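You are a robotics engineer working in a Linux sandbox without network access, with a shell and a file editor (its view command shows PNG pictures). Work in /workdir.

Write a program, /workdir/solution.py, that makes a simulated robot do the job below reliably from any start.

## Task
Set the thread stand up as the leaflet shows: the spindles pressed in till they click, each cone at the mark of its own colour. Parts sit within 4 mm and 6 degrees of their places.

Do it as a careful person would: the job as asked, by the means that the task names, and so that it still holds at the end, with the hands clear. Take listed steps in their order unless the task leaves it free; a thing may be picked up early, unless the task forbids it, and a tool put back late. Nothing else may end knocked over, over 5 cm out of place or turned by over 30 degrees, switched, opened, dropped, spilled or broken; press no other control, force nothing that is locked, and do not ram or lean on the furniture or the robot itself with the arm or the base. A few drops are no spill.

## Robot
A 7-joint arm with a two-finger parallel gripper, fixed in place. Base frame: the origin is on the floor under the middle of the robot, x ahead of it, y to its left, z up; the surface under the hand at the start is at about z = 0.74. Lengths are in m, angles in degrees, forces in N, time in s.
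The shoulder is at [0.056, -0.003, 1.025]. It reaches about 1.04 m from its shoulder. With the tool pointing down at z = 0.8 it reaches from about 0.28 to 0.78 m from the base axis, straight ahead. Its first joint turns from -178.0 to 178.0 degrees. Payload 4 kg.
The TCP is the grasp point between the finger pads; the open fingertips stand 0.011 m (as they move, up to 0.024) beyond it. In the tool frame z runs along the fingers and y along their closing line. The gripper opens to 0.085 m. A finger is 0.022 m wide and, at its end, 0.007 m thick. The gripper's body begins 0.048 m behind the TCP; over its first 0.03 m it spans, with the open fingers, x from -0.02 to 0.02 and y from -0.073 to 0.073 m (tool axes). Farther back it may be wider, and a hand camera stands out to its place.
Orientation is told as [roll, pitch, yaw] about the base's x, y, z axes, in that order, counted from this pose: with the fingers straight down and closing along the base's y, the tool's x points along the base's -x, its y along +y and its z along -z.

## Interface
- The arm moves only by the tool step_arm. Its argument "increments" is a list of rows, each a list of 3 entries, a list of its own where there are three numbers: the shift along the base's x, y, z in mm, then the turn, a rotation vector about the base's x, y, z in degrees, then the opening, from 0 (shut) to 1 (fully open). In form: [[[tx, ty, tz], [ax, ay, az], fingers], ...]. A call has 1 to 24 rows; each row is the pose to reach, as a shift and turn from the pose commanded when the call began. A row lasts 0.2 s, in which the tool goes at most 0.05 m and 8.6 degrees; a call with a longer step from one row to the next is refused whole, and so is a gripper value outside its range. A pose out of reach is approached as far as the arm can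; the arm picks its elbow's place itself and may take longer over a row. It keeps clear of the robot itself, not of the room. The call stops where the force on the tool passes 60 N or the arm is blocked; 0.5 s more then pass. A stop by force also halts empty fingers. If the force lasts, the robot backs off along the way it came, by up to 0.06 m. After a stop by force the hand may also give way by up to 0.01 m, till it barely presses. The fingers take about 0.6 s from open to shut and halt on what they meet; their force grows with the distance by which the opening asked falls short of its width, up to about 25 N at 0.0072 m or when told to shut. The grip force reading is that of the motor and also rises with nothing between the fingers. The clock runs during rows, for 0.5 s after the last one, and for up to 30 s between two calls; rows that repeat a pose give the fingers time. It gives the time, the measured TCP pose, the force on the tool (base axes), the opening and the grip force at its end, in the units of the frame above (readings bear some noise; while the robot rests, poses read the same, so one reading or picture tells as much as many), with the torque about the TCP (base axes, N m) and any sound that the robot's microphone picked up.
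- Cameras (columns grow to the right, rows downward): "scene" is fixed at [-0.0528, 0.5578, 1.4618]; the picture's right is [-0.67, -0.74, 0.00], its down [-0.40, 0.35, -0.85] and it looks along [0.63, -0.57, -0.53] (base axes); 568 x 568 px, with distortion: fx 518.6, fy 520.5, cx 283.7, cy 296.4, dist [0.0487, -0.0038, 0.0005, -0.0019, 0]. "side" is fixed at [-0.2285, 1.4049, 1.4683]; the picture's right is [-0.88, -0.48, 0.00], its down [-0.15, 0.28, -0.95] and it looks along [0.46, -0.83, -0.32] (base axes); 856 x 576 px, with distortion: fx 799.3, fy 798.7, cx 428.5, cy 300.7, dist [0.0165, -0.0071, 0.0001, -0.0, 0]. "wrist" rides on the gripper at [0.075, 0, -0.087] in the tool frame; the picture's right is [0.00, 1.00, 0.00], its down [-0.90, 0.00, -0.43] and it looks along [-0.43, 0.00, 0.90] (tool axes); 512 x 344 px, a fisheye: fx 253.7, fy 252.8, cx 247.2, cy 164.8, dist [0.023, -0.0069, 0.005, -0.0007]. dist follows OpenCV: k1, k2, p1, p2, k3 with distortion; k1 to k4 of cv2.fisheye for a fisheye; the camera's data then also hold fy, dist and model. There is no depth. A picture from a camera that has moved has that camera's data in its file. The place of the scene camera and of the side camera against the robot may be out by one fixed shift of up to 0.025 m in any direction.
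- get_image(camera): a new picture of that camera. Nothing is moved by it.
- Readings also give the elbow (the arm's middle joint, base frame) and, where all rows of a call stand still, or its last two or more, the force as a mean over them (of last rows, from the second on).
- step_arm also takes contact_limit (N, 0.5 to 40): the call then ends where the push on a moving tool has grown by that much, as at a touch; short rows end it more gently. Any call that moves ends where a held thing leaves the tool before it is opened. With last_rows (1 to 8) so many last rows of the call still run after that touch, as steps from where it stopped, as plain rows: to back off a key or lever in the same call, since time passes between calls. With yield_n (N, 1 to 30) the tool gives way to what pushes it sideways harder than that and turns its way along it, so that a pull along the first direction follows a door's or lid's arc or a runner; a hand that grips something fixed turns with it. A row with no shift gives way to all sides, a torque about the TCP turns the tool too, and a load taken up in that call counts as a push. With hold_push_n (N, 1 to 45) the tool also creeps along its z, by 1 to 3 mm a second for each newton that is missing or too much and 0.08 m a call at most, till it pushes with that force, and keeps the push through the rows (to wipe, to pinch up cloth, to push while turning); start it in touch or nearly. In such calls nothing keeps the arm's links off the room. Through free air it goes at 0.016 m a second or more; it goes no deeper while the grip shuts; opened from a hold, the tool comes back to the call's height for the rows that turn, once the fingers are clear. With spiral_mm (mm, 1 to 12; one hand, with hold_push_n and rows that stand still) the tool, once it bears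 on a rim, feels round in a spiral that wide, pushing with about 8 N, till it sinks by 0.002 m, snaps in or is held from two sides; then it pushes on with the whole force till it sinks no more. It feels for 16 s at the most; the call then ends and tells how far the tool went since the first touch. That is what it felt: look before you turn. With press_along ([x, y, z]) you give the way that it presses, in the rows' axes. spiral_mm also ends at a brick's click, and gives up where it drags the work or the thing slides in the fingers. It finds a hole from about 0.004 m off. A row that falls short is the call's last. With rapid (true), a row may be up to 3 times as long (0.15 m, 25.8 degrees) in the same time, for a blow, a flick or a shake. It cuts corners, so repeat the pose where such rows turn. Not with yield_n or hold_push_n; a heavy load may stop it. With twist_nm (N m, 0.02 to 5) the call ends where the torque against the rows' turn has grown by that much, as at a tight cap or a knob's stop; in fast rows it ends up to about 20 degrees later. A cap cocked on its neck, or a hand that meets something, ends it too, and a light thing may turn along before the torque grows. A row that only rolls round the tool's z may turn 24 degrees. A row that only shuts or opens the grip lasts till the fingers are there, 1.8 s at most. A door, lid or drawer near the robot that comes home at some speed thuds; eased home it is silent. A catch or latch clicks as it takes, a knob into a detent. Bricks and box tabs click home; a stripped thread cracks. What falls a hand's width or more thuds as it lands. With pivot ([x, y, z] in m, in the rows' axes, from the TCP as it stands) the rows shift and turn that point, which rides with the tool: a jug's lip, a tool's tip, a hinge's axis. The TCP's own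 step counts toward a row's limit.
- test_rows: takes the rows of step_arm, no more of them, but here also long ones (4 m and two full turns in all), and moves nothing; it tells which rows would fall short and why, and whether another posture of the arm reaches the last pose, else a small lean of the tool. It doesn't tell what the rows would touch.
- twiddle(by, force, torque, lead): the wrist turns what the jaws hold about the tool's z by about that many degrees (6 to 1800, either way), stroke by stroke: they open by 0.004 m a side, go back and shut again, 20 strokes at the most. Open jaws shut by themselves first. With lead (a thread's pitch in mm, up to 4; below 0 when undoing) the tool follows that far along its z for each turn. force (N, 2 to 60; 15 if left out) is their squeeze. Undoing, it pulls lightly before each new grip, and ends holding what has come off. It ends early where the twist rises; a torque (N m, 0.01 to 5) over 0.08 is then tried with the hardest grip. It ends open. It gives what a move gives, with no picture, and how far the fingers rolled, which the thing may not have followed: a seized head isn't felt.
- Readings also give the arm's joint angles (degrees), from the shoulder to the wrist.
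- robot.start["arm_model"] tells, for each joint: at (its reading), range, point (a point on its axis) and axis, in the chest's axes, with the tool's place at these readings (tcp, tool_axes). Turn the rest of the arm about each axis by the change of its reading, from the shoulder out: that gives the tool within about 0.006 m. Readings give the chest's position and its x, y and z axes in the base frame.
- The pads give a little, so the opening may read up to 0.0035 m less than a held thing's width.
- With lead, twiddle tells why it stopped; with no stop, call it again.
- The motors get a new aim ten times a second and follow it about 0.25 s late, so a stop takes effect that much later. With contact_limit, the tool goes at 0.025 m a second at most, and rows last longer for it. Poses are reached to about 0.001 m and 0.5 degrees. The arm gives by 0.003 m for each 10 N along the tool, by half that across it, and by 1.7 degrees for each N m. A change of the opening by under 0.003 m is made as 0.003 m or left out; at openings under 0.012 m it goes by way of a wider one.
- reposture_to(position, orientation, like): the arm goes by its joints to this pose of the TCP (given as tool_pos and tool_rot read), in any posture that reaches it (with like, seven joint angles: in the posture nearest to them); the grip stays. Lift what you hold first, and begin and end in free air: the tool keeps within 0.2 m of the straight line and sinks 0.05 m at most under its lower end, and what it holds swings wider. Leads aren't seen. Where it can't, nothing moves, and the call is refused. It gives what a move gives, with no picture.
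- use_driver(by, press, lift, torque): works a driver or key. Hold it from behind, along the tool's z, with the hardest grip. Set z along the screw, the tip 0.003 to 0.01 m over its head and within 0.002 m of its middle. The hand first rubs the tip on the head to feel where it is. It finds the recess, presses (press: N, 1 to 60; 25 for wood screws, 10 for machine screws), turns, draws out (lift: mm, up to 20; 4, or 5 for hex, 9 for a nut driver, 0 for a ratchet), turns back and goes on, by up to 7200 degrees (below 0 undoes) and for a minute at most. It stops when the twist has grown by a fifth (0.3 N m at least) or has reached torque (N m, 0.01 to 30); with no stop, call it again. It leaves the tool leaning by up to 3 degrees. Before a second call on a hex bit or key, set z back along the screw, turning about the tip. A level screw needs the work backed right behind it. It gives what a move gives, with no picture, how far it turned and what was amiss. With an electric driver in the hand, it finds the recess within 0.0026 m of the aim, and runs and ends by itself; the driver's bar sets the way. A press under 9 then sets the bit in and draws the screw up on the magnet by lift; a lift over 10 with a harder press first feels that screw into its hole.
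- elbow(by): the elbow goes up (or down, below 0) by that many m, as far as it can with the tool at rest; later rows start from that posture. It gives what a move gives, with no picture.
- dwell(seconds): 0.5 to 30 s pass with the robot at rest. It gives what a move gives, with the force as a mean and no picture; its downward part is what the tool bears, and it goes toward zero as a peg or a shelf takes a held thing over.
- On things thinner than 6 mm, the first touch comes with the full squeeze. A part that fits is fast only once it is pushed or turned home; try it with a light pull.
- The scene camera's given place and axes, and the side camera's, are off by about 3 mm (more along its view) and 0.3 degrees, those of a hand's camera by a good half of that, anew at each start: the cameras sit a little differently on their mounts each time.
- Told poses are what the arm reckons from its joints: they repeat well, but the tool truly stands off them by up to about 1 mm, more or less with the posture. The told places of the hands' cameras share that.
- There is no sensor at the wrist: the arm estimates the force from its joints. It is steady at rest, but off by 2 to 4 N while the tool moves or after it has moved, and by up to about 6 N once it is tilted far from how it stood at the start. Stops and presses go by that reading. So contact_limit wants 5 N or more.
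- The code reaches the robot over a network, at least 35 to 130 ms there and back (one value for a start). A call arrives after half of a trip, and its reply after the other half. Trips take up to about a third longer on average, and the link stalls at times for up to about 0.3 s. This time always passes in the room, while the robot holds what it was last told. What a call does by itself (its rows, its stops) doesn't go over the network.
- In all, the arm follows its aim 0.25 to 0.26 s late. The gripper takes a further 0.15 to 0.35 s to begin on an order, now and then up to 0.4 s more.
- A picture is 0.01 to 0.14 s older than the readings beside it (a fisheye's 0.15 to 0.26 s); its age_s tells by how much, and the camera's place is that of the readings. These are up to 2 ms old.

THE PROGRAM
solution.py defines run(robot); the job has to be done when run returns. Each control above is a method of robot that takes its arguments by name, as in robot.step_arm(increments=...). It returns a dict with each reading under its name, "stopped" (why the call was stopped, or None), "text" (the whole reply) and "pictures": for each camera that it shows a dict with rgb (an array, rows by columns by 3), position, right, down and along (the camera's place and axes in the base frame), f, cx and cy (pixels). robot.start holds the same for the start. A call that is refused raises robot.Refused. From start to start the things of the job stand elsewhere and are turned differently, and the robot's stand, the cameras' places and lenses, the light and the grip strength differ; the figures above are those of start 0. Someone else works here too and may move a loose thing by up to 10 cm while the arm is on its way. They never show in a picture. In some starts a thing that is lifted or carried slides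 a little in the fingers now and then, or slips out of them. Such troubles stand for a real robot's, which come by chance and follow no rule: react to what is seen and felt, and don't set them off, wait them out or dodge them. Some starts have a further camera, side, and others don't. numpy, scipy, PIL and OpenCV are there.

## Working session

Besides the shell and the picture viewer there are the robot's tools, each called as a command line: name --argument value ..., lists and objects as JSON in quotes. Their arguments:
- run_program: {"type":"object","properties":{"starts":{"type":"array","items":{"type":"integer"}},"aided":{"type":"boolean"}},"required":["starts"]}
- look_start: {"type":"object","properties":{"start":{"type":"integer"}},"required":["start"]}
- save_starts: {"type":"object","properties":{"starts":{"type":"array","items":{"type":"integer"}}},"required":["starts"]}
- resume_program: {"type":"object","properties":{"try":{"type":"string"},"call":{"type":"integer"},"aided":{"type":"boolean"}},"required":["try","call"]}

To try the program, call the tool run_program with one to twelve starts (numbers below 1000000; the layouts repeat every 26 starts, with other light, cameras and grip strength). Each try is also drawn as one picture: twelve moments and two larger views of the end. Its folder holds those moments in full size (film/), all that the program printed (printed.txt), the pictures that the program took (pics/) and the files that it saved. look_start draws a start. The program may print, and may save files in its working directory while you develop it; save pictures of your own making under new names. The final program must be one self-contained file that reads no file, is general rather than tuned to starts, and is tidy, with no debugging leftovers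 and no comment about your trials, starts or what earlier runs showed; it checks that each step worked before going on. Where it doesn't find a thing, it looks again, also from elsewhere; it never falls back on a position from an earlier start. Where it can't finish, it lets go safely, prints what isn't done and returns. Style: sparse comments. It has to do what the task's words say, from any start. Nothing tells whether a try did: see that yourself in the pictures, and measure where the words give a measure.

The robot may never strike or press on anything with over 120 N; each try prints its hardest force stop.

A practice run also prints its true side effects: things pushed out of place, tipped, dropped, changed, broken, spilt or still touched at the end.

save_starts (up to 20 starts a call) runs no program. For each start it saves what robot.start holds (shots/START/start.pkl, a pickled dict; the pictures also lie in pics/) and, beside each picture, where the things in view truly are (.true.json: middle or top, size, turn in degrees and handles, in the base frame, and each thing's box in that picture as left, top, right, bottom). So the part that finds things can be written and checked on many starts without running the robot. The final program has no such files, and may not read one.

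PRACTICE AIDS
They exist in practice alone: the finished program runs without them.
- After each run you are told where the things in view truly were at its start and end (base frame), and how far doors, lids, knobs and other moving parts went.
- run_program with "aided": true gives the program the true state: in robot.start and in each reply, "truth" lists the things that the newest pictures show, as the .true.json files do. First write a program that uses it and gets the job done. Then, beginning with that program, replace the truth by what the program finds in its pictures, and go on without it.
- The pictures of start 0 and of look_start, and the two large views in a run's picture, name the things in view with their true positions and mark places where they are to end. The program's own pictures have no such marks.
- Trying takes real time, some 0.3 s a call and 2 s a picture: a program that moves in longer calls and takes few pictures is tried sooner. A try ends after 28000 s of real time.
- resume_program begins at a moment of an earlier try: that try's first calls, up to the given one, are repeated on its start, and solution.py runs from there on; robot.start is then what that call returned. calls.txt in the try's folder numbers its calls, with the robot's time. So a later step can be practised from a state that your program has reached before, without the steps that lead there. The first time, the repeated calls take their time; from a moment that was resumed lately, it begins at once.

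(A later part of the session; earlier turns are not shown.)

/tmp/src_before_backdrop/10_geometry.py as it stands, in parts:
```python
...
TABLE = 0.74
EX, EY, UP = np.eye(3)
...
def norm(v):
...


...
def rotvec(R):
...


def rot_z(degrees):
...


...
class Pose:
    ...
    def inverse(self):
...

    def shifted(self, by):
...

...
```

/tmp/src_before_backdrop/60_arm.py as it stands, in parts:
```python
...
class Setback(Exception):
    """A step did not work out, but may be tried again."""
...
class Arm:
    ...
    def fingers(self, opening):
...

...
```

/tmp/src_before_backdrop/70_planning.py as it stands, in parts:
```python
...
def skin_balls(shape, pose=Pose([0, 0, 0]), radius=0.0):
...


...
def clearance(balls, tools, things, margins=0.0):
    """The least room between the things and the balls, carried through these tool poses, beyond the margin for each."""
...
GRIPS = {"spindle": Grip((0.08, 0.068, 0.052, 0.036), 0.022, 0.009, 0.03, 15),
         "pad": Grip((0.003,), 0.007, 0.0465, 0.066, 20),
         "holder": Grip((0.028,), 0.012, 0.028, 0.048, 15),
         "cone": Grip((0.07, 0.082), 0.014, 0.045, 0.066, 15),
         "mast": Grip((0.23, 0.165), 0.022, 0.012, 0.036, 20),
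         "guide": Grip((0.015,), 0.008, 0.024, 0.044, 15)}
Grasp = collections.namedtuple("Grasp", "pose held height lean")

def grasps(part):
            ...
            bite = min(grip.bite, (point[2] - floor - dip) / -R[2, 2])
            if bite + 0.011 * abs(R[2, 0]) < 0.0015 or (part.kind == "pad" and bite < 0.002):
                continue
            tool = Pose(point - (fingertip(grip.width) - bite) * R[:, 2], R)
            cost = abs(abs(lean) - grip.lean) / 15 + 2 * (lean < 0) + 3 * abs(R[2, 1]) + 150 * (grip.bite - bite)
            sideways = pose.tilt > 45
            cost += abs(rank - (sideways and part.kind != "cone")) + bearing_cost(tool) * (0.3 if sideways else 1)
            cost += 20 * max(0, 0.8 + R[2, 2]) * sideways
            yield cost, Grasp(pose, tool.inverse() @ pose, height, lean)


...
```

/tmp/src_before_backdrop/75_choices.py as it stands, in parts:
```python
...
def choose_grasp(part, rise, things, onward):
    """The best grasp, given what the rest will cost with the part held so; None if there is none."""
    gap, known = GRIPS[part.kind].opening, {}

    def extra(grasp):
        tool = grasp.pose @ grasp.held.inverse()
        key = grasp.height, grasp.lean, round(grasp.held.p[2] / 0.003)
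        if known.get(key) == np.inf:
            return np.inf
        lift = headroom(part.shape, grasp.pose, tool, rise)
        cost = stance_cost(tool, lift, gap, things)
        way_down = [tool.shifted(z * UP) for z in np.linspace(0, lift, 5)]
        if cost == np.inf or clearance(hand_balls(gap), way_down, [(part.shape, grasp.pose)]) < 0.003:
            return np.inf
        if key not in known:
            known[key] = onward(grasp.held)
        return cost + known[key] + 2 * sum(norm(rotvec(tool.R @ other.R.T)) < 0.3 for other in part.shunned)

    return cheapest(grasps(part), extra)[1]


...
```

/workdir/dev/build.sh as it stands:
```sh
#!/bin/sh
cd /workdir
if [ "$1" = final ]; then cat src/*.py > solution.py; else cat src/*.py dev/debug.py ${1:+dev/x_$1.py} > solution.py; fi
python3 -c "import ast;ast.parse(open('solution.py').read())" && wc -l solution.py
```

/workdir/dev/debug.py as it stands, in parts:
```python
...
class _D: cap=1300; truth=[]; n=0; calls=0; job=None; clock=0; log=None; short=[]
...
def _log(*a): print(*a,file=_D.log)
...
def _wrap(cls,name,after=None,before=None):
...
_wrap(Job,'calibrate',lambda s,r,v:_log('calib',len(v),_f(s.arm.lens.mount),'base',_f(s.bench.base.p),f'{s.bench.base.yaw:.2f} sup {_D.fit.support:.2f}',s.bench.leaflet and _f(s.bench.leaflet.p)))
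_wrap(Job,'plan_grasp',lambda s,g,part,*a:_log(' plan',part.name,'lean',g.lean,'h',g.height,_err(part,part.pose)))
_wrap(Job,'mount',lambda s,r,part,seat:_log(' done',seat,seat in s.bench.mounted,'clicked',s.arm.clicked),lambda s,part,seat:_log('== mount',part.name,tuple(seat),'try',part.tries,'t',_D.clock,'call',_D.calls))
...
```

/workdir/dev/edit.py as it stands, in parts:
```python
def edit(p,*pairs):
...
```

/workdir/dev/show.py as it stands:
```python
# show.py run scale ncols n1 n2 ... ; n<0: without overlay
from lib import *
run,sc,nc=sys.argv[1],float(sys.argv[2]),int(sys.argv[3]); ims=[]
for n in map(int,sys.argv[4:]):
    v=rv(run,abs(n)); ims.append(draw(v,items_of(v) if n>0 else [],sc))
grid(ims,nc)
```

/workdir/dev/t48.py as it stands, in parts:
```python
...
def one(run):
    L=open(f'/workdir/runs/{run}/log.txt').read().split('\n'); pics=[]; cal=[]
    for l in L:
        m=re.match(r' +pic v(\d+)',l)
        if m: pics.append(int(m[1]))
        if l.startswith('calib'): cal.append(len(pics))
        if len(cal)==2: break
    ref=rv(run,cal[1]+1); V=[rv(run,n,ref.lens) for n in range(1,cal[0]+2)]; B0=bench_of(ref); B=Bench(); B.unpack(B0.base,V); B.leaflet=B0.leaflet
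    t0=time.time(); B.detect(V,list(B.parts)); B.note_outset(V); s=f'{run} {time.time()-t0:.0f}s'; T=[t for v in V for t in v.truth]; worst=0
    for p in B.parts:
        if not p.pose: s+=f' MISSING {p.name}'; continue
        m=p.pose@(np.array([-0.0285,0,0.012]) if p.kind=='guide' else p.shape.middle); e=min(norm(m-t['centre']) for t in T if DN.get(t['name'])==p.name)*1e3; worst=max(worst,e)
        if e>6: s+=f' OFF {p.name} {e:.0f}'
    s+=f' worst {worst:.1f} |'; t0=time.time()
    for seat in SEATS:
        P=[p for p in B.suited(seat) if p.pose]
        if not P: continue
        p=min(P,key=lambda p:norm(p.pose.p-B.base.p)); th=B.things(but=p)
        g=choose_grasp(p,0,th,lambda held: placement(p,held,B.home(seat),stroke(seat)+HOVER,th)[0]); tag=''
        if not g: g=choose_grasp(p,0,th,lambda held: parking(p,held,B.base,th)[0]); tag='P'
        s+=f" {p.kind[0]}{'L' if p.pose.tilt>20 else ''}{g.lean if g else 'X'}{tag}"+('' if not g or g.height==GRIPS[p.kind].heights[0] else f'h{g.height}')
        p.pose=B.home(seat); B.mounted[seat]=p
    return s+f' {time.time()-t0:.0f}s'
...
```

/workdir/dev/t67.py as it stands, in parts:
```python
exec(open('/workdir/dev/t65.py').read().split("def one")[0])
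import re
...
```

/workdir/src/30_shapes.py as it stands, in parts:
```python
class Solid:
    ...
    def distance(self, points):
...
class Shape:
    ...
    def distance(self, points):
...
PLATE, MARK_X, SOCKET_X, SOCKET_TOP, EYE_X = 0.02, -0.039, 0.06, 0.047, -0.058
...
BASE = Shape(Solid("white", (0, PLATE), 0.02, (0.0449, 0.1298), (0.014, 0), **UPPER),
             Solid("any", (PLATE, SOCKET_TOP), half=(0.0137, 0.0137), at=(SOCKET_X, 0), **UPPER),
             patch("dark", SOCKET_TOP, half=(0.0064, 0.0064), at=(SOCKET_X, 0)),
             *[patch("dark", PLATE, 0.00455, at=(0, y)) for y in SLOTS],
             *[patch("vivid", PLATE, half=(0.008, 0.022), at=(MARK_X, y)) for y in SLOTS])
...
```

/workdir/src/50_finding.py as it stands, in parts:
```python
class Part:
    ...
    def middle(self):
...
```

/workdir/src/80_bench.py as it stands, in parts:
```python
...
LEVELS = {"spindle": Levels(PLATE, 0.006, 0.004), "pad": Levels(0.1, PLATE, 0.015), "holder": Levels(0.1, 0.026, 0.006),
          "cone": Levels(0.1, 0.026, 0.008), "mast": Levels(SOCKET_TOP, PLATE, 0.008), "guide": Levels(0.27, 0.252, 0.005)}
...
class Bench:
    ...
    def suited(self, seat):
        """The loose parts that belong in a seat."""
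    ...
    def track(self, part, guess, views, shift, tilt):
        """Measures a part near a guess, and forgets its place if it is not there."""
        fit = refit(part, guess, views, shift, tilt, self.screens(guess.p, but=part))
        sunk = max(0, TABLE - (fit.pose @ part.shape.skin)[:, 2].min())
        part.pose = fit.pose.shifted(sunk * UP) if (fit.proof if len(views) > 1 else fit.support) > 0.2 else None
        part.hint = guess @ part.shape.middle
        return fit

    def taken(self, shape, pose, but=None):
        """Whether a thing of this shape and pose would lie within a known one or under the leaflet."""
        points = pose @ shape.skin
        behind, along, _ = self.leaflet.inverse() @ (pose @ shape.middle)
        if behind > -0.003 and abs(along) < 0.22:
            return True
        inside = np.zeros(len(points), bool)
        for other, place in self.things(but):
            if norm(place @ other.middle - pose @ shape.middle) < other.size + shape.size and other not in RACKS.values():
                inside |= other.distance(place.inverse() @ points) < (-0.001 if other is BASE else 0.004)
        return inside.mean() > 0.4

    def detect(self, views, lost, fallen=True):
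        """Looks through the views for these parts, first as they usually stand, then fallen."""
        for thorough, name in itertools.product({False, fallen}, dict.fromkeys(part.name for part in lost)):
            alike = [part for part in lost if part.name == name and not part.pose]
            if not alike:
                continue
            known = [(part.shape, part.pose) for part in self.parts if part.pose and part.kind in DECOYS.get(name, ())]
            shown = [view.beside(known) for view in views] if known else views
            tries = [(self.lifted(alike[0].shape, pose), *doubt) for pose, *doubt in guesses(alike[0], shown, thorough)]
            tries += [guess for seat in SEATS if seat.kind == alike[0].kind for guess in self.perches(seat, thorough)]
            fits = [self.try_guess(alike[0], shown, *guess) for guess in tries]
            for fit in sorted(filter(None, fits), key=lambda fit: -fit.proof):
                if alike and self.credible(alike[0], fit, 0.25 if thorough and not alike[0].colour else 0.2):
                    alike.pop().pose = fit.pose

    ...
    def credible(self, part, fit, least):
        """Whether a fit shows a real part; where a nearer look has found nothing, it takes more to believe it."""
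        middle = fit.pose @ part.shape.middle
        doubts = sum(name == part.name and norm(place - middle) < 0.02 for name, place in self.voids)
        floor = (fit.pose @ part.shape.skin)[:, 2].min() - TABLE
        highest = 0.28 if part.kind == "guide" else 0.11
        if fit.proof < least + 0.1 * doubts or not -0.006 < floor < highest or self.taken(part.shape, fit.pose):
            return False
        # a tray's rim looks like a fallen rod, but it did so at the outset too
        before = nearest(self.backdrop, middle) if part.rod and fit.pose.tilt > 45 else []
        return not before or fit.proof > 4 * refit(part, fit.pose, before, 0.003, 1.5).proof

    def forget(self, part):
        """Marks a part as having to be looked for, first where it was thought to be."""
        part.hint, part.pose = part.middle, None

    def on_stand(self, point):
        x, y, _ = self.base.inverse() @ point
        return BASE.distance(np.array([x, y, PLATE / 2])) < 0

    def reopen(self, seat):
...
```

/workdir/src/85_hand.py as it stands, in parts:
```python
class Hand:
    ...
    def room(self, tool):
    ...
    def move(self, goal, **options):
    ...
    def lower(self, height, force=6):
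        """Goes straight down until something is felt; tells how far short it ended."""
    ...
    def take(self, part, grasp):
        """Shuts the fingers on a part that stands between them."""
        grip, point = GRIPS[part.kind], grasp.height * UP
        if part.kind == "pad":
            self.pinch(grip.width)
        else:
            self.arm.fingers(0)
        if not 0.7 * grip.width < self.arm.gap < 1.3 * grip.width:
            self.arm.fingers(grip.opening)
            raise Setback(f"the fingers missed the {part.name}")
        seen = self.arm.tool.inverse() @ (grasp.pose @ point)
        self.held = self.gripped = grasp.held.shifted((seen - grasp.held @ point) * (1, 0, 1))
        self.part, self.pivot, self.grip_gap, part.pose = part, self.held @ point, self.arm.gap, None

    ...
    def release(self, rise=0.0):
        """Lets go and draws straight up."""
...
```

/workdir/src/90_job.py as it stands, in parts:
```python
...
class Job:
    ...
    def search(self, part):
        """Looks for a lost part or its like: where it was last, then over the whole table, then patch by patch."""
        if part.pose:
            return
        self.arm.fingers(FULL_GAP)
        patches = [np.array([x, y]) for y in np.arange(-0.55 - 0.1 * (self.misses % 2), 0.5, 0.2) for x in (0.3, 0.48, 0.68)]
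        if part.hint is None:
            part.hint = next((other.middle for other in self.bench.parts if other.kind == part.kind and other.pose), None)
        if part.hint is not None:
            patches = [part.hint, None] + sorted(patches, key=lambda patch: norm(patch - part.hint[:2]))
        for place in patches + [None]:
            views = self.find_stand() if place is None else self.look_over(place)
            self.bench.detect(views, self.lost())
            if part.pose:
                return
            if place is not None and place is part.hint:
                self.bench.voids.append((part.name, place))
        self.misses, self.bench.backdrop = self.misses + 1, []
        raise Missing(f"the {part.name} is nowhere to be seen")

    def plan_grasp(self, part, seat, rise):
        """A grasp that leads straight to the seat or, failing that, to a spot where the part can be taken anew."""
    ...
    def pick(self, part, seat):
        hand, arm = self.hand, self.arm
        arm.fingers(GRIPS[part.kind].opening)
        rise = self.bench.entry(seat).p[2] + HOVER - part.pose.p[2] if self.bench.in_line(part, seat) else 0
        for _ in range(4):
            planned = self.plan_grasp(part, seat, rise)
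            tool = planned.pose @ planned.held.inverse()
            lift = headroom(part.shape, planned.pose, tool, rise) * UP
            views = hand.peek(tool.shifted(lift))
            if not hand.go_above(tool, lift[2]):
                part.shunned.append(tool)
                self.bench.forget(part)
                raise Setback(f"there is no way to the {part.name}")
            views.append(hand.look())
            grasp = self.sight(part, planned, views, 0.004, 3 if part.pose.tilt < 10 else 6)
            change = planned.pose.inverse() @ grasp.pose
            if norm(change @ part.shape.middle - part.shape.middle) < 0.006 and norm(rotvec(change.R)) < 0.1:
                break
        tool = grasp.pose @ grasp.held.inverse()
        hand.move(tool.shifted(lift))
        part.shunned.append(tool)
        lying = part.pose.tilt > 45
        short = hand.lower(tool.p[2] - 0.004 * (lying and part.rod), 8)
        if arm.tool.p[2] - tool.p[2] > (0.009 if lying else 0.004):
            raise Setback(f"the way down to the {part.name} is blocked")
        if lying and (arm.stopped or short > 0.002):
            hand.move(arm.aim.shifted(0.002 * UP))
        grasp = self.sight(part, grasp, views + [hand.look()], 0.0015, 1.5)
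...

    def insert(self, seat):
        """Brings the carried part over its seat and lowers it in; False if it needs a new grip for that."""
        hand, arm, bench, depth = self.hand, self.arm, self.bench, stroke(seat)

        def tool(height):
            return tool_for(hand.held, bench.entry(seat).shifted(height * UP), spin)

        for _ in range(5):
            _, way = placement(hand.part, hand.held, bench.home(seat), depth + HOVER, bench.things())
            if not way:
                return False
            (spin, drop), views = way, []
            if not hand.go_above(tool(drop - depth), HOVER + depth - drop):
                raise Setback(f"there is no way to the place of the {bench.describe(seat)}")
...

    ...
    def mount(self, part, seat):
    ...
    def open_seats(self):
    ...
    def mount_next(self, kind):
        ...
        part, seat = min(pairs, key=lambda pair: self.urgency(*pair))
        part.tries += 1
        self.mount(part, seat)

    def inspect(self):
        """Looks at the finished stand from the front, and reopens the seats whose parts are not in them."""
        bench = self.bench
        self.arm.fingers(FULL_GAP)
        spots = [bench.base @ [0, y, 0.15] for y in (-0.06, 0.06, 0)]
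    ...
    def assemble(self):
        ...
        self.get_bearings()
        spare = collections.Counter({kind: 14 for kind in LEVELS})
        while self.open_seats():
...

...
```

```bash
cd /workdir && for s in 262 265 268 274 277 280 281; do echo "--- $s"; grep -B2 'SETBACK the pad slipped\|not where it was\|missed\|is blocked' runs/027_start$s/log.txt | grep -v '^      #\|^    pic\|^--' | cut -c1-170; done
```

```text
--- 262
  load False sup 0.59 foot moved -0.4,0.3,-0.4 at 596.9,-14.1,884.2 tilt 1.8 foot 596.8,-14.1,881.2
!! SETBACK the pad slipped from the fingers call 151
  load False sup 0.00 foot moved 0.0,0.0,0.0 at 577.1,-30.8,813.1 tilt 1.6 foot 577.1,-30.9,810.1
!! SETBACK the pad slipped from the fingers call 172
--- 265
  track spindle proof 0.24 by 0.15,0.48 len 200,231 at 802.7,-305.6,789.8 tilt 6.7 ERR 188.7,-205.6,-3.2 truetilt 0 
!! SETBACK the spindle is not where it was seen call 130
!! SETBACK the fingers missed the spindle call 212
  load False sup 0.68 foot moved 0.3,-0.2,-0.5 at 616.7,-50.5,887.6 tilt 0.3 ERR -0.3,-0.5,124.6 truetilt 0 foot 616.7,-50.5,884.6
!! SETBACK the pad slipped from the fingers call 329
  track holder proof 0.12 by 0.15,0.11 len 121,207 at 529.1,-55.1,762.5 tilt 146.0 head 174 ERR -2.9,-0.1,9.5 truetilt 95 LOST
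!! SETBACK the holder is not where it was seen call 513
  track guide proof 0.16 by 0.66,0.01 len 1343,1487 at 588.6,-463.0,760.6 tilt 0.2 yaw 0.5 ERR -29.4,-6.0,2.6 truetilt 0 trueyaw 0.0 LOST
!! SETBACK the guide is not where it was seen call 705
--- 268
  load False sup 0.59 foot moved 0.1,-0.3,-0.0 at 710.2,-17.3,907.5 tilt 19.7 head 178 ERR -3.8,-0.3,154.5 truetilt 25 foot 711.2,-17.3,904.6
!! SETBACK the pad slipped from the fingers call 209
--- 274
  load False sup 0.01 foot moved 0.0,0.0,0.0 at 548.0,419.8,806.4 tilt 1.0 ERR 1.0,0.8,48.4 truetilt 0 foot 548.0,419.9,803.4
!! SETBACK the pad slipped from the fingers call 251
  load False sup 0.75 foot moved -0.6,-0.3,0.5 at 489.3,370.1,807.1 tilt 0.3 ERR 1.3,1.1,53.1 truetilt 0 foot 489.3,370.2,804.1
!! SETBACK the pad slipped from the fingers call 280
  track holder proof 0.16 by 0.19,0.15 len 228,262 at 578.3,293.4,758.3 tilt 25.6 head 90 ERR 0.3,-1.6,-0.7 truetilt 95 LOST
!! SETBACK the holder is not where it was seen call 406
--- 277
  load False sup 0.58 foot moved -0.4,-1.0,0.4 at 799.9,25.4,964.4 tilt 37.8 head -160 ERR 64.9,51.4,221.4 truetilt 0 foot 801.7,26.0,962.1
!! SETBACK the pad slipped from the fingers call 173
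  load False sup 0.05 foot moved -0.7,0.0,-8.0 at 612.7,-0.2,837.7 tilt 4.5 ERR -1.3,0.8,-4.3 truetilt 30 foot 612.9,-0.1,834.7
!! SETBACK the pad slipped from the fingers call 294
--- 280
  load False sup 0.01 foot moved 0.0,0.0,0.0 at 615.2,-98.1,830.4 tilt 19.3 head -160 ERR 1.2,1.9,67.4 truetilt 0 foot 616.2,-97.8,827.6
!! SETBACK the pad slipped from the fingers call 210
  load False sup 0.65 foot moved 0.7,0.6,1.0 at 593.3,205.6,887.3 tilt 0.5 ERR 2.3,3.6,138.3 truetilt 0 foot 593.4,205.6,884.3
!! SETBACK the pad slipped from the fingers call 236
!! SETBACK the way down to the pink cone is blocked call 551
  track mast proof 0.14 by 0.38,0.06 len 342,356 at 675.7,-354.8,874.5 tilt 0.2 yaw -19.1 ERR -3.3,3.2,3.5 truetilt 0 trueyaw 11.0 LOST
!! SETBACK the mast is not where it was seen call 591
--- 281
!! SETBACK the fingers missed the spindle call 146
  load False sup 0.67 foot moved -0.0,0.3,0.0 at 769.9,-49.6,935.0 tilt 22.7 head -174 ERR 26.9,4.4,192.0 truetilt 0 foot 771.1,-49.5,932.3
!! SETBACK the pad slipped from the fingers call 206
  load False sup 0.01 foot moved 0.0,-0.0,-0.3 at 580.7,154.4,886.8 tilt 0.2 ERR 36.7,-15.6,132.8 truetilt 11 foot 580.7,154.4,883.8
!! SETBACK the pad slipped from the fingers call 231
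```

```bash
cd /workdir && cp -r src /tmp/src_before_room && cat > /tmp/e3.py <<'E'
import sys; sys.path.insert(0,'/workdir/dev')
from edit import edit
edit('src/80_bench.py',
("""        sunk = max(0, TABLE - (fit.pose @ part.shape.skin)[:, 2].min())
        part.pose = fit.pose.shifted(sunk * UP) if (fit.proof if len(views) > 1 else fit.support) > 0.2 else None
""","""        part.pose = self.surfaced(part.shape, fit.pose) if (fit.proof if len(views) > 1 else fit.support) > 0.2 else None
"""),
("""    def taken(self, shape, pose, but=None):""","""    def surfaced(self, shape, pose):
        \"\"\"Raises a measured pose that dips into the table or, lying, into the stand's plate.\"\"\"
        points = pose @ shape.skin
        floor = np.where(self.on_stand(points, 0.007) & (pose.tilt > 45), self.base.p[2] + PLATE, TABLE)
        return pose.shifted(max(0, (floor - points[:, 2]).max()) * UP)

    def against(self, part):
        \"\"\"A loose part, other than a rod, that touches this one.\"\"\"
        loose = (other for other in self.parts if other.pose and other not in (part, *self.mounted.values()) and not other.rod)
        balls = skin_balls(part.shape)
        return next((other for other in loose if clearance(balls, [part.pose], [(other.shape, other.pose)]) < 0.004), None)

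    def taken(self, shape, pose, but=None):"""),
("alike.pop().pose = fit.pose","part = alike.pop()\n                    part.pose = self.surfaced(part.shape, fit.pose)"),
("""        doubts = sum(name == part.name and norm(place - middle) < 0.02 for name, place in self.voids)
""",""),
("least + 0.1 * doubts or","least + 0.1 * self.doubts(part, middle) or"),
("""    def forget(self, part):""","""    def doubts(self, part, point):
        return sum(name == part.name and norm(place - point) < 0.02 for name, place in self.voids)

    def forget(self, part):"""),
("""    def on_stand(self, point):
        x, y, _ = self.base.inverse() @ point
        return BASE.distance(np.array([x, y, PLATE / 2])) < 0
""","""    def on_stand(self, points, inset=0.0):
        return BASE.distance((self.base.inverse() @ points) * (1, 1, 0) + PLATE / 2 * UP) < -inset
"""))
edit('src/90_job.py',
("""            if place is not None and place is part.hint:
""","""            if place is not None and place is part.hint and not self.bench.doubts(part, place):
"""),
("""        self.misses, self.bench.backdrop = self.misses + 1, []
""","""        self.misses, self.bench.backdrop, self.bench.voids = self.misses + 1, [], []
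"""),
("""    def insert(self, seat):""","""    def make_room(self, part, other):
        \"\"\"Sets another part, which lies against this one, down a little way off.\"\"\"
        hand, arm, bench, height = self.hand, self.arm, self.bench, other.middle[2]
        self.pick(other, next(seat for seat in self.open_seats() if other in bench.suited(seat)))
        drop = (arm.tool @ hand.held @ other.shape.middle)[2] - height
        goals = [arm.aim.shifted(rot_z(toward) @ [0.035, 0, 0]) for toward in range(0, 360, 30)]
        goal = max(goals, key=lambda goal: min(hand.room(goal.shifted(-share * drop * UP)) for share in (0, 0.5, 1)))
        bench.forget(part)
        hand.move(goal, step=0.015)
        hand.lower(goal.p[2] - drop - 0.003)
        hand.release()
        bench.forget(other)

    def insert(self, seat):"""),
("""        part.tries += 1
        self.mount(part, seat)
""","""        part.tries += 1
        other = part.cramped + len(part.shunned) > 1 and part.tries % 2 == 0 and bench.against(part)
        if other:
            self.make_room(part, other)
        else:
            self.mount(part, seat)
"""),
("{kind: 14 for kind in LEVELS}","{kind: 22 for kind in LEVELS}"))
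E
python3 /tmp/e3.py && cat >> dev/debug.py <<'E'
_wrap(Job,'make_room',None,lambda s,p,o:(_log('== make room',p.name,o.name),_D.short.append('room')))
E
grep -n "cap=" dev/*.py; head -3 runs/027_start269/calls.txt; sed -n '147,151p' runs/027_start269/calls.txt | cut -c1-200
```

```text
dev/debug.py:6:class _D: cap=1300; truth=[]; n=0; calls=0; job=None; clock=0; log=None; short=[]
dev/x_drag.py:2:_D.cap=2600; _leg=Hand.leg; _DROPS=['spindle','pad','holder','cone','mast','guide']; _skip={}
dev/x_drop.py:2:_D.cap=2600; _leg=Hand.leg; _DROPS=['spindle','pad','holder','cone','mast','guide']; _skip={}
dev/x_gdrop.py:13:_D.cap=1200
dev/x_long.py:2:_D.cap=2600
dev/x_mast.py:25:_D.cap=900
1 1.0 s step_arm
2 2.1 s step_arm
3 5.2 s reposture_to
147 326.1 s get_image
148 332.1 s step_arm
149 334.0 s step_arm
150 335.4 s step_arm
151 336.3 s step_arm
```

```bash
cd /workdir && echo "_D.cap=1000" > dev/x_short.py && dev/build.sh short
```

```text
1891 solution.py
```

resume_program --try "027_start269" --call 120 --aided true

```text
start 269: the program ran to its end; ended at 1004 s after 311 calls; force stops 0; side effects: none; picture: runs/028_start269/film.png
truly, at the start (base frame, m): guide mast middle [0.705, -0.38, 0.871], turned -91.0 degrees; thread guide middle [0.615, -0.438, 0.758], turned -91.0 degrees; felt pad middle [0.597, 0.32, 0.758], turned -102.0 degrees; cone holder middle [0.657, 0.371, 0.762], turned 78.0 degrees; teal thread cone middle [0.766, 0.202, 0.8], turned -102.0 degrees; felt pad middle [0.581, 0.241, 0.758], turned -102.0 degrees; cone holder middle [0.643, 0.247, 0.768], turned 81.0 degrees; pink thread cone middle [0.749, 0.123, 0.8], turned -102.0 degrees; felt pad middle [0.565, 0.163, 0.758], turned -102.0 degrees; cone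 holder middle [0.536, -0.005, 0.762], turned 153.0 degrees; yellow thread cone middle [0.764, 0.274, 0.769], turned 55.0 degrees; spool spindle middle [0.545, -0.367, 0.793], turned -91.0 degrees; spool spindle middle [0.544, -0.437, 0.793], turned -91.0 degrees; spool spindle middle [0.542, -0.507, 0.793], turned -91.0 degrees; cone tray middle [0.683, 0.219, 0.752], turned -102.0 degrees
truly, at the end (base frame, m): guide mast middle [0.699, -0.38, 0.871], turned -93.0 degrees; thread guide middle [0.642, -0.454, 0.76], turned -93.0 degrees; felt pad middle [0.597, 0.32, 0.758], turned -102.0 degrees; cone holder middle [0.657, 0.371, 0.762], turned 78.0 degrees; teal thread cone middle [0.766, 0.202, 0.8], turned -102.0 degrees; felt pad middle [0.581, 0.241, 0.758], turned -102.0 degrees; cone holder middle [0.643, 0.247, 0.768], turned 81.0 degrees; pink thread cone middle [0.749, 0.123, 0.8], turned -102.0 degrees; felt pad middle [0.565, 0.163, 0.758], turned -102.0 degrees; cone holder middle [0.536, -0.005, 0.762], turned 153.0 degrees; yellow thread cone middle [0.764, 0.274, 0.769], turned 55.0 degrees; spool spindle middle [0.664, 0.0, 0.793], turned -60.0 degrees; spool spindle middle [0.576, -0.486, 0.751], turned -14.0 degrees; spool spindle middle [0.664, -0.1, 0.793], turned -54.0 degrees; spindle tray middle [0.636, -0.437, 0.76], turned -93.0 degrees; thread stand base middle [0.678, -0.1, 0.763], turned -90.0 degrees
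Trying again: the way down to the spindle is blocked.
Trying again: the way down to the spindle is blocked.
Trying again: the spindle is not where it was seen.
Trying again: the way down to the spindle is blocked.
Trying again: the way down to the spindle is blocked.
Trying again: the fingers missed the spindle.
Trying again: the way down to the spindle is blocked.
Trying again: the way down to the spindle is blocked.
Trying again: the way down to the spindle is blocked.
Trying again: the fingers missed the spindle.
Trying again: the fingers missed the spindle.
Trying again: the way down to the spindle is blocked.
Trying again: the way down to the spindle is blocked.
Trying again: the way down to the spindle is blocked.
Trying again: the way down to the spindle is blocked.
eek(tool.shifted(lift))
  File "solution.py", line 1361, in peek
    return [self.look()]
            ~~~~~~~~~^^
  File "solution.py", line 1318, in look
    view = self.arm.look()
  File "solution.py", line 1829, in new
    r=old(self,*a,**k)
  File "solution.py", line 812, in look
    return View(self.robot.get_image(camera="wrist")["pictures"]["wrist"], self.lens, self.tool, self.gap)
                ~~~~~~~~~~~~~~~~~~~~^^^^^^^^^^^^^^^^
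  File "solution.py", line 1839, in call
    if _D.clock>_D.cap: raise KeyboardInterrupt
                        ^^^^^^^^^^^^^^^^^^^^^^^
KeyboardInterrupt

t 1003.5 pics 77 cpu 374 {'search': 2, 'room': 1}
```

```bash
cd /workdir && sed -n '/resumed/,$p' runs/028_start269/log.txt | grep -v '^      #' | cut -c1-150 | awk '/pic/{printf "%s ",$2; next}{print}' | head -90
```

```text
resumed with [('spindle', 1), ('spindle', 2)]
== mount spindle ('spindle', 0) try 1 t 345.6 call 34
 plan spindle lean 50 h 0.08 at 586.8,-457.0,762.4 tilt 67.8 head -118 ERR -6.2,-10.0,5.4 truetilt 98
  go failed 607.8,-500.7,858.2 room 50
v013 v014   track spindle proof 0.25 by 0.46,0.19 len 179,249 at 589.4,-459.9,763.1 tilt 65.0 head -105 ERR -3.6,-12.9,6.1 truetilt 98 
 plan spindle lean 50 h 0.08 at 589.4,-459.9,763.1 tilt 65.0 head -105 ERR -3.6,-12.9,6.1 truetilt 98
  go failed 619.0,-493.1,866.3 room 50
v015 v016   track spindle proof 0.33 by 0.35,0.32 len 223,207 at 587.6,-462.4,763.6 tilt 66.8 head -108 ERR -5.4,-15.4,6.6 truetilt 98 
 plan spindle lean 55 h 0.08 at 587.6,-462.4,763.6 tilt 66.8 head -108 ERR -5.4,-15.4,6.6 truetilt 98
v017 v018   track spindle proof 0.25 by 0.22,0.31 len 215,249 at 589.9,-463.7,759.5 tilt 70.1 head -101 ERR -3.1,-16.7,2.5 truetilt 98 
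 plan spindle lean 50 h 0.052 at 589.9,-463.7,759.5 tilt 70.1 head -101 ERR -3.1,-16.7,2.5 truetilt 98
  go failed 623.5,-473.8,858.2 room 50
v019 v020   track spindle proof 0.36 by 0.36,0.38 len 191,130 at 589.1,-464.1,755.6 tilt 73.5 head -105 ERR -3.9,-17.1,-1.4 truetilt 98 
!! SETBACK the way down to the spindle is blocked call 55
== mount spindle ('spindle', 0) try 2 t 412.6 call 56
 plan spindle lean 45 h 0.052 at 589.1,-464.1,756.2 tilt 73.5 head -105 ERR -3.9,-17.1,-0.8 truetilt 98
  go failed 615.5,-478.3,863.9 room 50
v021 v022   track spindle proof 0.30 by 0.32,0.28 len 197,40 at 589.7,-466.6,755.9 tilt 73.7 head -109 ERR -3.3,-19.6,-1.1 truetilt 98 
!! SETBACK the way down to the spindle is blocked call 64
== mount spindle ('spindle', 0) try 3 t 425.4 call 65
 plan spindle lean -40 h 0.052 at 589.7,-466.6,756.0 tilt 73.7 head -109 ERR -3.3,-19.6,-1.0 truetilt 98
v023 v024   track spindle proof 0.28 by 0.20,0.53 len 183,175 at 587.8,-465.3,755.8 tilt 81.9 head -103 ERR -4.2,-18.3,-1.2 truetilt 98 
 plan spindle lean 50 h 0.068 at 587.8,-465.3,755.8 tilt 81.9 head -103 ERR -4.2,-18.3,-1.2 truetilt 98
  go failed 599.9,-498.9,874.7 room 50
v025 v026   track spindle proof 0.35 by 0.31,0.52 len 219,131 at 588.7,-466.1,755.1 tilt 81.4 head -108 ERR -3.3,-19.1,-1.9 truetilt 98 
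!! SETBACK the spindle is not where it was seen call 83
== search spindle call 84
v027   go failed 587.8,-465.3,950.0 room 50
v028 v029   detect spindle None
v030 v031 v032 v033 v034 v035   base True 662.2,-97.5,741.0 0.09 sup 0.52 len 322,480,580,609,539,141
  detect spindle at 583.3,-445.7,768.0 tilt 70.8 head -117 ERR -8.7,1.3,11.0 truetilt 98
== make room spindle guide
 plan guide lean 15 h 0.015 at 615.6,-437.7,757.0 tilt 0.2 yaw -2.0 ERR -0.4,-0.7,-1.0 truetilt 0 trueyaw -2.0
v036 v037   track guide proof 0.50 by 0.48,0.56 len 1252,1361 at 615.0,-435.9,760.2 tilt 0.5 yaw -2.1 ERR -1.0,1.1,2.2 truetilt 0 trueyaw -2.0 
v038   track guide proof 0.45 by 0.44,0.55,0.40 len 1252,1365,1550 at 614.8,-436.0,760.0 tilt 0.5 yaw -2.1 ERR -1.2,1.0,2.0 truetilt 0 trueyaw -2.0 
v039   load True sup 0.64 foot moved 0.0,0.6,-0.5 at 614.0,-435.2,810.1 tilt 0.0 yaw -2.0 ERR -2.0,0.8,2.1 truetilt 0 trueyaw -2.0 foot 642.5,-436.2,798.1
== search spindle call 126
v040   go failed 583.3,-445.7,950.0 room 50
v041 v042   detect guide at 647.5,-453.5,759.3 tilt 1.5 yaw -2.1 ERR -0.5,1.5,-0.7 truetilt 3 trueyaw -2.0
  detect spindle at 582.1,-486.5,749.8 tilt 96.9 head -99 ERR 1.1,2.5,-1.2 truetilt 90
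== mount spindle ('spindle', 0) try 5 t 588.4 call 133
 plan spindle lean -65 h 0.036 at 582.1,-486.5,749.8 tilt 96.9 head -99 ERR 1.1,2.5,-1.2 truetilt 90
v043 v044   track spindle proof 0.36 by 0.50,0.32 len 244,253 at 580.8,-486.0,751.0 tilt 90.1 head -102 ERR -0.2,3.0,0.0 truetilt 90 
 plan spindle lean 95 h 0.068 at 580.8,-486.0,751.0 tilt 90.1 head -102 ERR -0.2,3.0,0.0 truetilt 90
  go failed 615.7,-513.3,847.4 room 46
v045 v046   track spindle proof 0.30 by 0.24,0.47 len 259,293 at 580.6,-488.6,749.3 tilt 88.2 head -103 ERR -0.4,0.4,-1.7 truetilt 90 
!! SETBACK the way down to the spindle is blocked call 151
== mount spindle ('spindle', 0) try 6 t 655.8 call 152
 plan spindle lean 80 h 0.068 at 580.6,-488.6,749.3 tilt 88.2 head -103 ERR -0.4,0.4,-1.7 truetilt 90
  go failed 610.0,-519.7,853.5 room 50
v047 v048   track spindle proof 0.43 by 0.54,0.40 len 235,277 at 577.1,-487.3,748.6 tilt 89.7 head -105 ERR -1.9,0.7,-2.4 truetilt 90 
!! SETBACK the way down to the spindle is blocked call 160
== mount spindle ('spindle', 0) try 7 t 671.2 call 161
 plan spindle lean 115 h 0.068 at 577.1,-487.3,748.6 tilt 89.7 head -105 ERR -1.9,0.7,-2.4 truetilt 90
v049 v050   track spindle proof 0.29 by 0.28,0.32 len 266,290 at 579.1,-486.6,752.1 tilt 90.1 head -103 ERR 0.1,1.4,1.1 truetilt 90 
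v051   track spindle proof 0.40 by 0.22,0.37,0.64 len 266,290,312 at 579.0,-486.6,751.7 tilt 89.9 head -103 ERR -0.0,1.4,0.7 truetilt 90 
!! SETBACK the fingers missed the spindle call 174
== mount spindle ('spindle', 0) try 8 t 696.6 call 175
 plan spindle lean 80 h 0.068 at 579.0,-486.6,751.7 tilt 89.9 head -103 ERR -0.0,1.4,0.7 truetilt 90
  go failed 607.6,-519.1,857.3 room 50
v052 v053   track spindle proof 0.41 by 0.53,0.38 len 212,286 at 576.5,-486.6,755.8 tilt 87.8 head -105 ERR -2.5,1.4,4.8 truetilt 90 
!! SETBACK the way down to the spindle is blocked call 183
== mount spindle ('spindle', 0) try 9 t 715.3 call 184
 plan spindle lean -65 h 0.068 at 576.5,-486.6,755.8 tilt 87.8 head -105 ERR -2.5,1.4,4.8 truetilt 90
v054 v055   track spindle proof 0.71 by 0.76,0.69 len 194,200 at 579.4,-483.3,750.1 tilt 88.7 head -104 ERR 0.4,4.7,-0.9 truetilt 90 
 plan spindle lean 95 h 0.068 at 579.4,-483.3,750.1 tilt 88.7 head -104 ERR 0.4,4.7,-0.9 truetilt 90
  go failed 613.5,-511.3,845.9 room 42
v056 v057   track spindle proof 0.24 by 0.22,0.29 len 261,297 at 578.5,-486.1,751.8 tilt 90.0 head -103 ERR -0.5,1.9,0.8 truetilt 90 
!! SETBACK the way down to the spindle is blocked call 202
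== mount spindle ('spindle', 0) try 10 t 759.3 call 203
 plan spindle lean -95 h 0.068 at 578.5,-486.1,751.8 tilt 90.0 head -103 ERR -0.5,1.9,0.8 truetilt 90
v058 v059   track spindle proof 0.72 by 0.72,0.73 len 117,243 at 577.8,-484.4,749.0 tilt 89.9 head -103 ERR -0.2,2.6,-2.0 truetilt 90 
!! SETBACK the way down to the spindle is blocked call 214
== mount spindle ('spindle', 0) try 11 t 785.1 call 215
 plan spindle lean 115 h 0.068 at 577.8,-484.4,749.0 tilt 89.9 head -103 ERR -0.2,2.6,-2.0 truetilt 90
v060 v061   track spindle proof 0.26 by 0.24,0.32 len 264,285 at 577.2,-485.7,752.0 tilt 89.7 head -104 ERR 0.2,1.3,1.0 truetilt 90 
v062   track spindle proof 0.40 by 0.13,0.41,0.56 len 263,284,313 at 576.9,-485.4,752.1 tilt 90.0 head -103 ERR -0.1,1.6,1.1 truetilt 90 
!! SETBACK the fingers missed the spindle call 230
== mount spindle ('spindle', 0) try 12 t 816.6 call 231
 plan spindle lean -115 h 0.068 at 576.9,-485.4,752.1 tilt 90.0 head -103 ERR -0.1,1.6,1.1 truetilt 90
v063 v064   track spindle proof 0.66 by 0.73,0.65 len 61,259 at 575.8,-484.6,752.6 tilt 88.6 head -103 ERR -1.2,2.4,1.6 truetilt 90 
v065   track spindle proof 0.53 by 0.72,0.56,0.40 len 61,258,324 at 576.1,-484.4,752.4 tilt 88.4 head -104 ERR -0.9,2.6,1.4 truetilt 90 
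!! SETBACK the fingers missed the spindle call 247
== mount spindle ('spindle', 0) try 13 t 848.3 call 248
 plan spindle lean 95 h 0.08 at 576.1,-484.4,752.4 tilt 88.4 head -104 ERR -0.9,2.6,1.4 truetilt 90
v066 v067   track spindle proof 0.29 by 0.33,0.28 len 267,307 at 575.3,-485.4,758.2 tilt 82.6 head -105 ERR -1.7,1.6,7.2 truetilt 90 
 plan spindle lean -60 h 0.068 at 575.3,-485.4,758.2 tilt 82.6 head -105 ERR -1.7,1.6,7.2 truetilt 90
v068 v069   track spindle proof 0.68 by 0.74,0.67 len 197,203 at 576.8,-483.4,751.7 tilt 88.1 head -105 ERR -0.2,3.6,0.7 truetilt 90 
 plan spindle lean 95 h 0.068 at 576.8,-483.4,751.7 tilt 88.1 head -105 ERR -0.2,3.6,0.7 truetilt 90
v070 v071   track spindle proof 0.29 by 0.32,0.28 len 255,282 at 576.4,-485.9,750.1 tilt 88.7 head -104 ERR -0.6,1.1,-0.9 truetilt 90 
```

```bash
cd /workdir/dev && python3 show.py 028_start269 1.5 2 46 51 55 62; sed -n '/try 7 t 671/,/try 9/p' ../runs/028_start269/log.txt | grep '#' | cut -c1-130; grep -c . ../runs/028_start269/log.txt
```

```text
      #162 t672 step 566.3,-510.6,831.7 r 10,10,-103 F -1,0,3 gap 30.5    
      #163 t684 repo 535.4,-486.5,846.4 r -0,-25,-105 F -0,0,3 gap 30.5    dq 0
    pic v049 #164
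      #165 t685 step 574.5,-497.1,821.7 r -0,-25,-105 F -1,-1,2 gap 30.5    
    pic v050 #166
      #167 t686 step 577.2,-496.6,824.1 r 0,-25,-103 F -1,-0,2 gap 30.5    
      #168 t689 step 577.7,-496.7,782.6 r 0,-25,-103 F -1,1,3 gap 30.5 {'contact_limit': 8}  stopped in row 2: the force on the to
      #169 t690 step 578.0,-496.7,782.6 r 0,-25,-103 F -1,1,3 gap 30.5 {'contact_limit': 8}  stopped in row 2: the force on the to
      #170 t691 step 577.9,-496.8,785.1 r 0,-25,-103 F -0,0,2 gap 30.5    
    pic v051 #171
      #172 t693 step 576.2,-496.8,784.7 r 0,-25,-103 F 0,1,2 gap 30.5    
      #173 t694 step 576.3,-496.8,784.8 r 0,-25,-103 F 0,1,2 gap 0.0    
      #174 t695 step 576.3,-496.8,784.9 r 0,-25,-103 F 0,1,2 gap 30.0    
      #175 t697 step 576.6,-497.3,824.2 r 0,-25,-103 F 0,1,1 gap 30.0    
      #176 t698 step 576.7,-497.1,824.2 r 0,-25,-103 F 0,1,2 gap 30.0    
      #177 t708 repo 530.7,-501.2,843.5 r 10,10,-101 F -0,1,1 gap 30.0    dq 1
    pic v052 #178
      #179 t709 step 569.3,-510.3,824.6 r 10,10,-101 F -0,0,1 gap 30.0    
    pic v053 #180
      #181 t710 step 566.1,-508.8,830.5 r 10,8,-104 F -1,1,1 gap 30.0    
      #182 t713 step 566.3,-509.2,792.0 r 10,8,-104 F -0,0,2 gap 30.0 {'contact_limit': 8}  stopped in row 2: the force on the too
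      #183 t714 step 566.5,-509.2,792.0 r 10,8,-104 F -1,0,2 gap 30.0 {'contact_limit': 8}  stopped in row 1: the force on the too
      #184 t715 step 566.2,-509.5,831.1 r 10,8,-104 F -0,1,1 gap 30.0    
468
```

View /workdir/v/a.png

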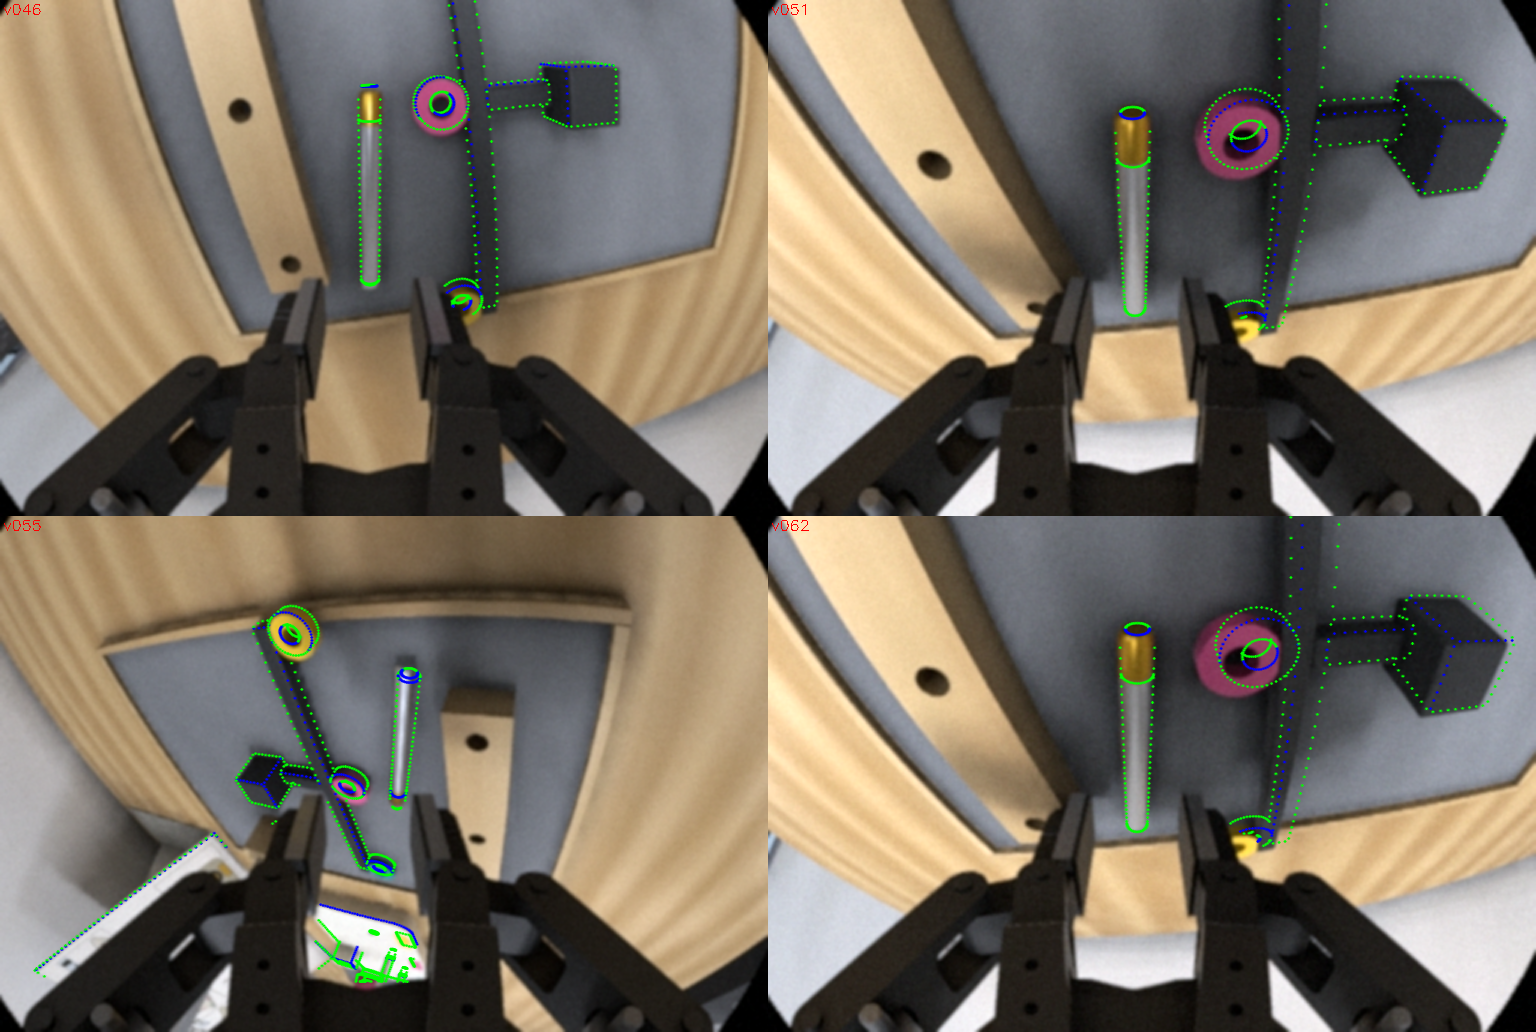

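```bash
cd /workdir && cat > /tmp/e4.py <<'E'
import sys; sys.path.insert(0,'/workdir/dev')
from edit import edit
edit('src/70_planning.py',
('"pose held height lean")','"pose held height lean opening")'),
("""            yield cost, Grasp(pose, tool.inverse() @ pose, height, lean)
""","""            grasp = Grasp(pose, tool.inverse() @ pose, height, lean, grip.opening)
            yield cost, grasp
            # in a tight spot the fingers open only as far as they must
            yield cost + max(-0.5, 4 - 1.5 * len(part.shunned)), grasp._replace(opening=grip.opening - 0.009)
"""))
edit('src/75_choices.py',
("    gap, known = GRIPS[part.kind].opening, {}\n","    known = {}\n"),
("""        tool = grasp.pose @ grasp.held.inverse()
        key =""","""        tool, gap = grasp.pose @ grasp.held.inverse(), grasp.opening
        key ="""),
("""        return cost + known[key] + 2 * sum(norm(rotvec(tool.R @ other.R.T)) < 0.3 for other in part.shunned)
""","""        again = sum(2 * (norm(rotvec(tool.R @ other.R.T)) < 0.3) + (norm(tool.p - other.p) < 0.02) for other in part.shunned)
        return cost + known[key] + again
"""))
edit('src/85_hand.py',("""            self.arm.fingers(grip.opening)
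            raise Setback(f"the fingers missed""","""            self.arm.fingers(grasp.opening)
            raise Setback(f"the fingers missed"""))
edit('src/90_job.py',("""        arm.fingers(GRIPS[part.kind].opening)
        rise = self""","""        rise = self"""),
("""            planned = self.plan_grasp(part, seat, rise)
""","""            planned = self.plan_grasp(part, seat, rise)
            arm.fingers(planned.opening)
"""))
E
python3 /tmp/e4.py && sed -i "s/'lean',g.lean,'h',g.height,/'lean',g.lean,'h',g.height,'open',g.opening,/" dev/debug.py && sed -i "s/else f'h{g.height}')/else f'h{g.height}')+('N' if g and g.opening<GRIPS[p.kind].opening else '')/" dev/t48.py && timeout 570 python3 dev/t48.py '027_start26[589]' '027_start2[78][0478]'
```

```text
027_start265 56s worst 4.4 | s15 s15 s15 p25 p25 p20 h15 h15 h15 c15 c15 c15 m25 g15 50s
027_start268 58s worst 4.3 | s15 s15 s15 p25 p25 p10 h15 h15 h15 c15 c15 c15 m20 g15 44s
027_start269 104s OFF pad 7 MISSING spindle worst 7.1 | s15 s15 p20 p15 p0 h15 h15 h15 cL65h0.082 c15 c15 m20 g15 18s
027_start274 68s OFF yellow cone 8 worst 7.7 | s15 s15 s15 p25 p25 p25 h15 h15 h15 c15 cL65 c15 m20 g15 58s
027_start277 86s OFF pad 6 OFF spindle 8 OFF spindle 6 worst 8.5 | s15 s15 s15 p20 p5 p5 h15 h15 h20 c15 cLXP c15 m25 g15 26s
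027_start280 78s worst 5.0 | s15 s15 s15 p25 p25 p25 h15 h15 h20 c15 cL65N c15 m30 g15 53s
```

```bash
cd /workdir && dev/build.sh short
```

```text
1895 solution.py
```

resume_program --try "027_start269" --call 120 --aided true

```text
start 269: the program ran to its end; ended at 1026 s after 207 calls; force stops 0; side effects: none; picture: runs/029_start269/film.png
truly, at the start (base frame, m): guide mast middle [0.705, -0.38, 0.871], turned -91.0 degrees; thread guide middle [0.615, -0.438, 0.758], turned -91.0 degrees; felt pad middle [0.597, 0.32, 0.758], turned -102.0 degrees; cone holder middle [0.657, 0.371, 0.762], turned 78.0 degrees; teal thread cone middle [0.766, 0.202, 0.8], turned -102.0 degrees; felt pad middle [0.581, 0.241, 0.758], turned -102.0 degrees; cone holder middle [0.643, 0.247, 0.768], turned 81.0 degrees; pink thread cone middle [0.749, 0.123, 0.8], turned -102.0 degrees; felt pad middle [0.565, 0.163, 0.758], turned -102.0 degrees; cone holder middle [0.536, -0.005, 0.762], turned 153.0 degrees; yellow thread cone middle [0.764, 0.274, 0.769], turned 55.0 degrees; spool spindle middle [0.545, -0.367, 0.793], turned -91.0 degrees; spool spindle middle [0.544, -0.437, 0.793], turned -91.0 degrees; spool spindle middle [0.542, -0.507, 0.793], turned -91.0 degrees; cone tray middle [0.683, 0.219, 0.752], turned -102.0 degrees
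truly, at the end (base frame, m): guide mast middle [0.705, -0.38, 0.871], turned -91.0 degrees; thread guide middle [0.617, -0.438, 0.758], turned -92.0 degrees; felt pad middle [0.597, 0.32, 0.758], turned -102.0 degrees; cone holder middle [0.657, 0.371, 0.762], turned 78.0 degrees; teal thread cone middle [0.766, 0.202, 0.8], turned -102.0 degrees; felt pad middle [0.581, 0.241, 0.758], turned -102.0 degrees; cone holder middle [0.643, 0.247, 0.768], turned 81.0 degrees; pink thread cone middle [0.749, 0.123, 0.8], turned -102.0 degrees; felt pad middle [0.565, 0.163, 0.758], turned -102.0 degrees; cone holder middle [0.536, -0.005, 0.762], turned 153.0 degrees; yellow thread cone middle [0.764, 0.274, 0.769], turned 55.0 degrees; spool spindle middle [0.664, 0.0, 0.793], turned -60.0 degrees; spool spindle middle [0.593, -0.447, 0.757], turned -37.0 degrees; spool spindle middle [0.664, -0.1, 0.793], turned -54.0 degrees; thread stand base middle [0.678, -0.1, 0.763], turned -90.0 degrees; leaflet middle [0.927, -0.119, 0.873], turned -90.0 degrees
Trying again: the spindle is not where it was seen.
Trying again: the spindle is not where it was seen.
Trying again: the spindle is not where it was seen.
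Trying again: the spindle is not where it was seen.
~~~~~^^^^^^^^^^^^^^^^^^^^^^^^^^^^^^^^^
  File "solution.py", line 1266, in persist
    if move():
       ~~~~^^
  File "solution.py", line 1310, in <lambda>
    if span < 70 and self.persist(lambda: arm.swing(goal, joints)):
                                          ~~~~~~~~~^^^^^^^^^^^^^^
  File "solution.py", line 805, in swing
    reply = self.robot.reposture_to(position=goal.p.tolist(), orientation=angles.tolist(), like=joints.tolist())
  File "solution.py", line 1843, in call
    if _D.clock>_D.cap: raise KeyboardInterrupt
                        ^^^^^^^^^^^^^^^^^^^^^^^
KeyboardInterrupt

t 1025.9 pics 83 cpu 636 {'search': 4}
```

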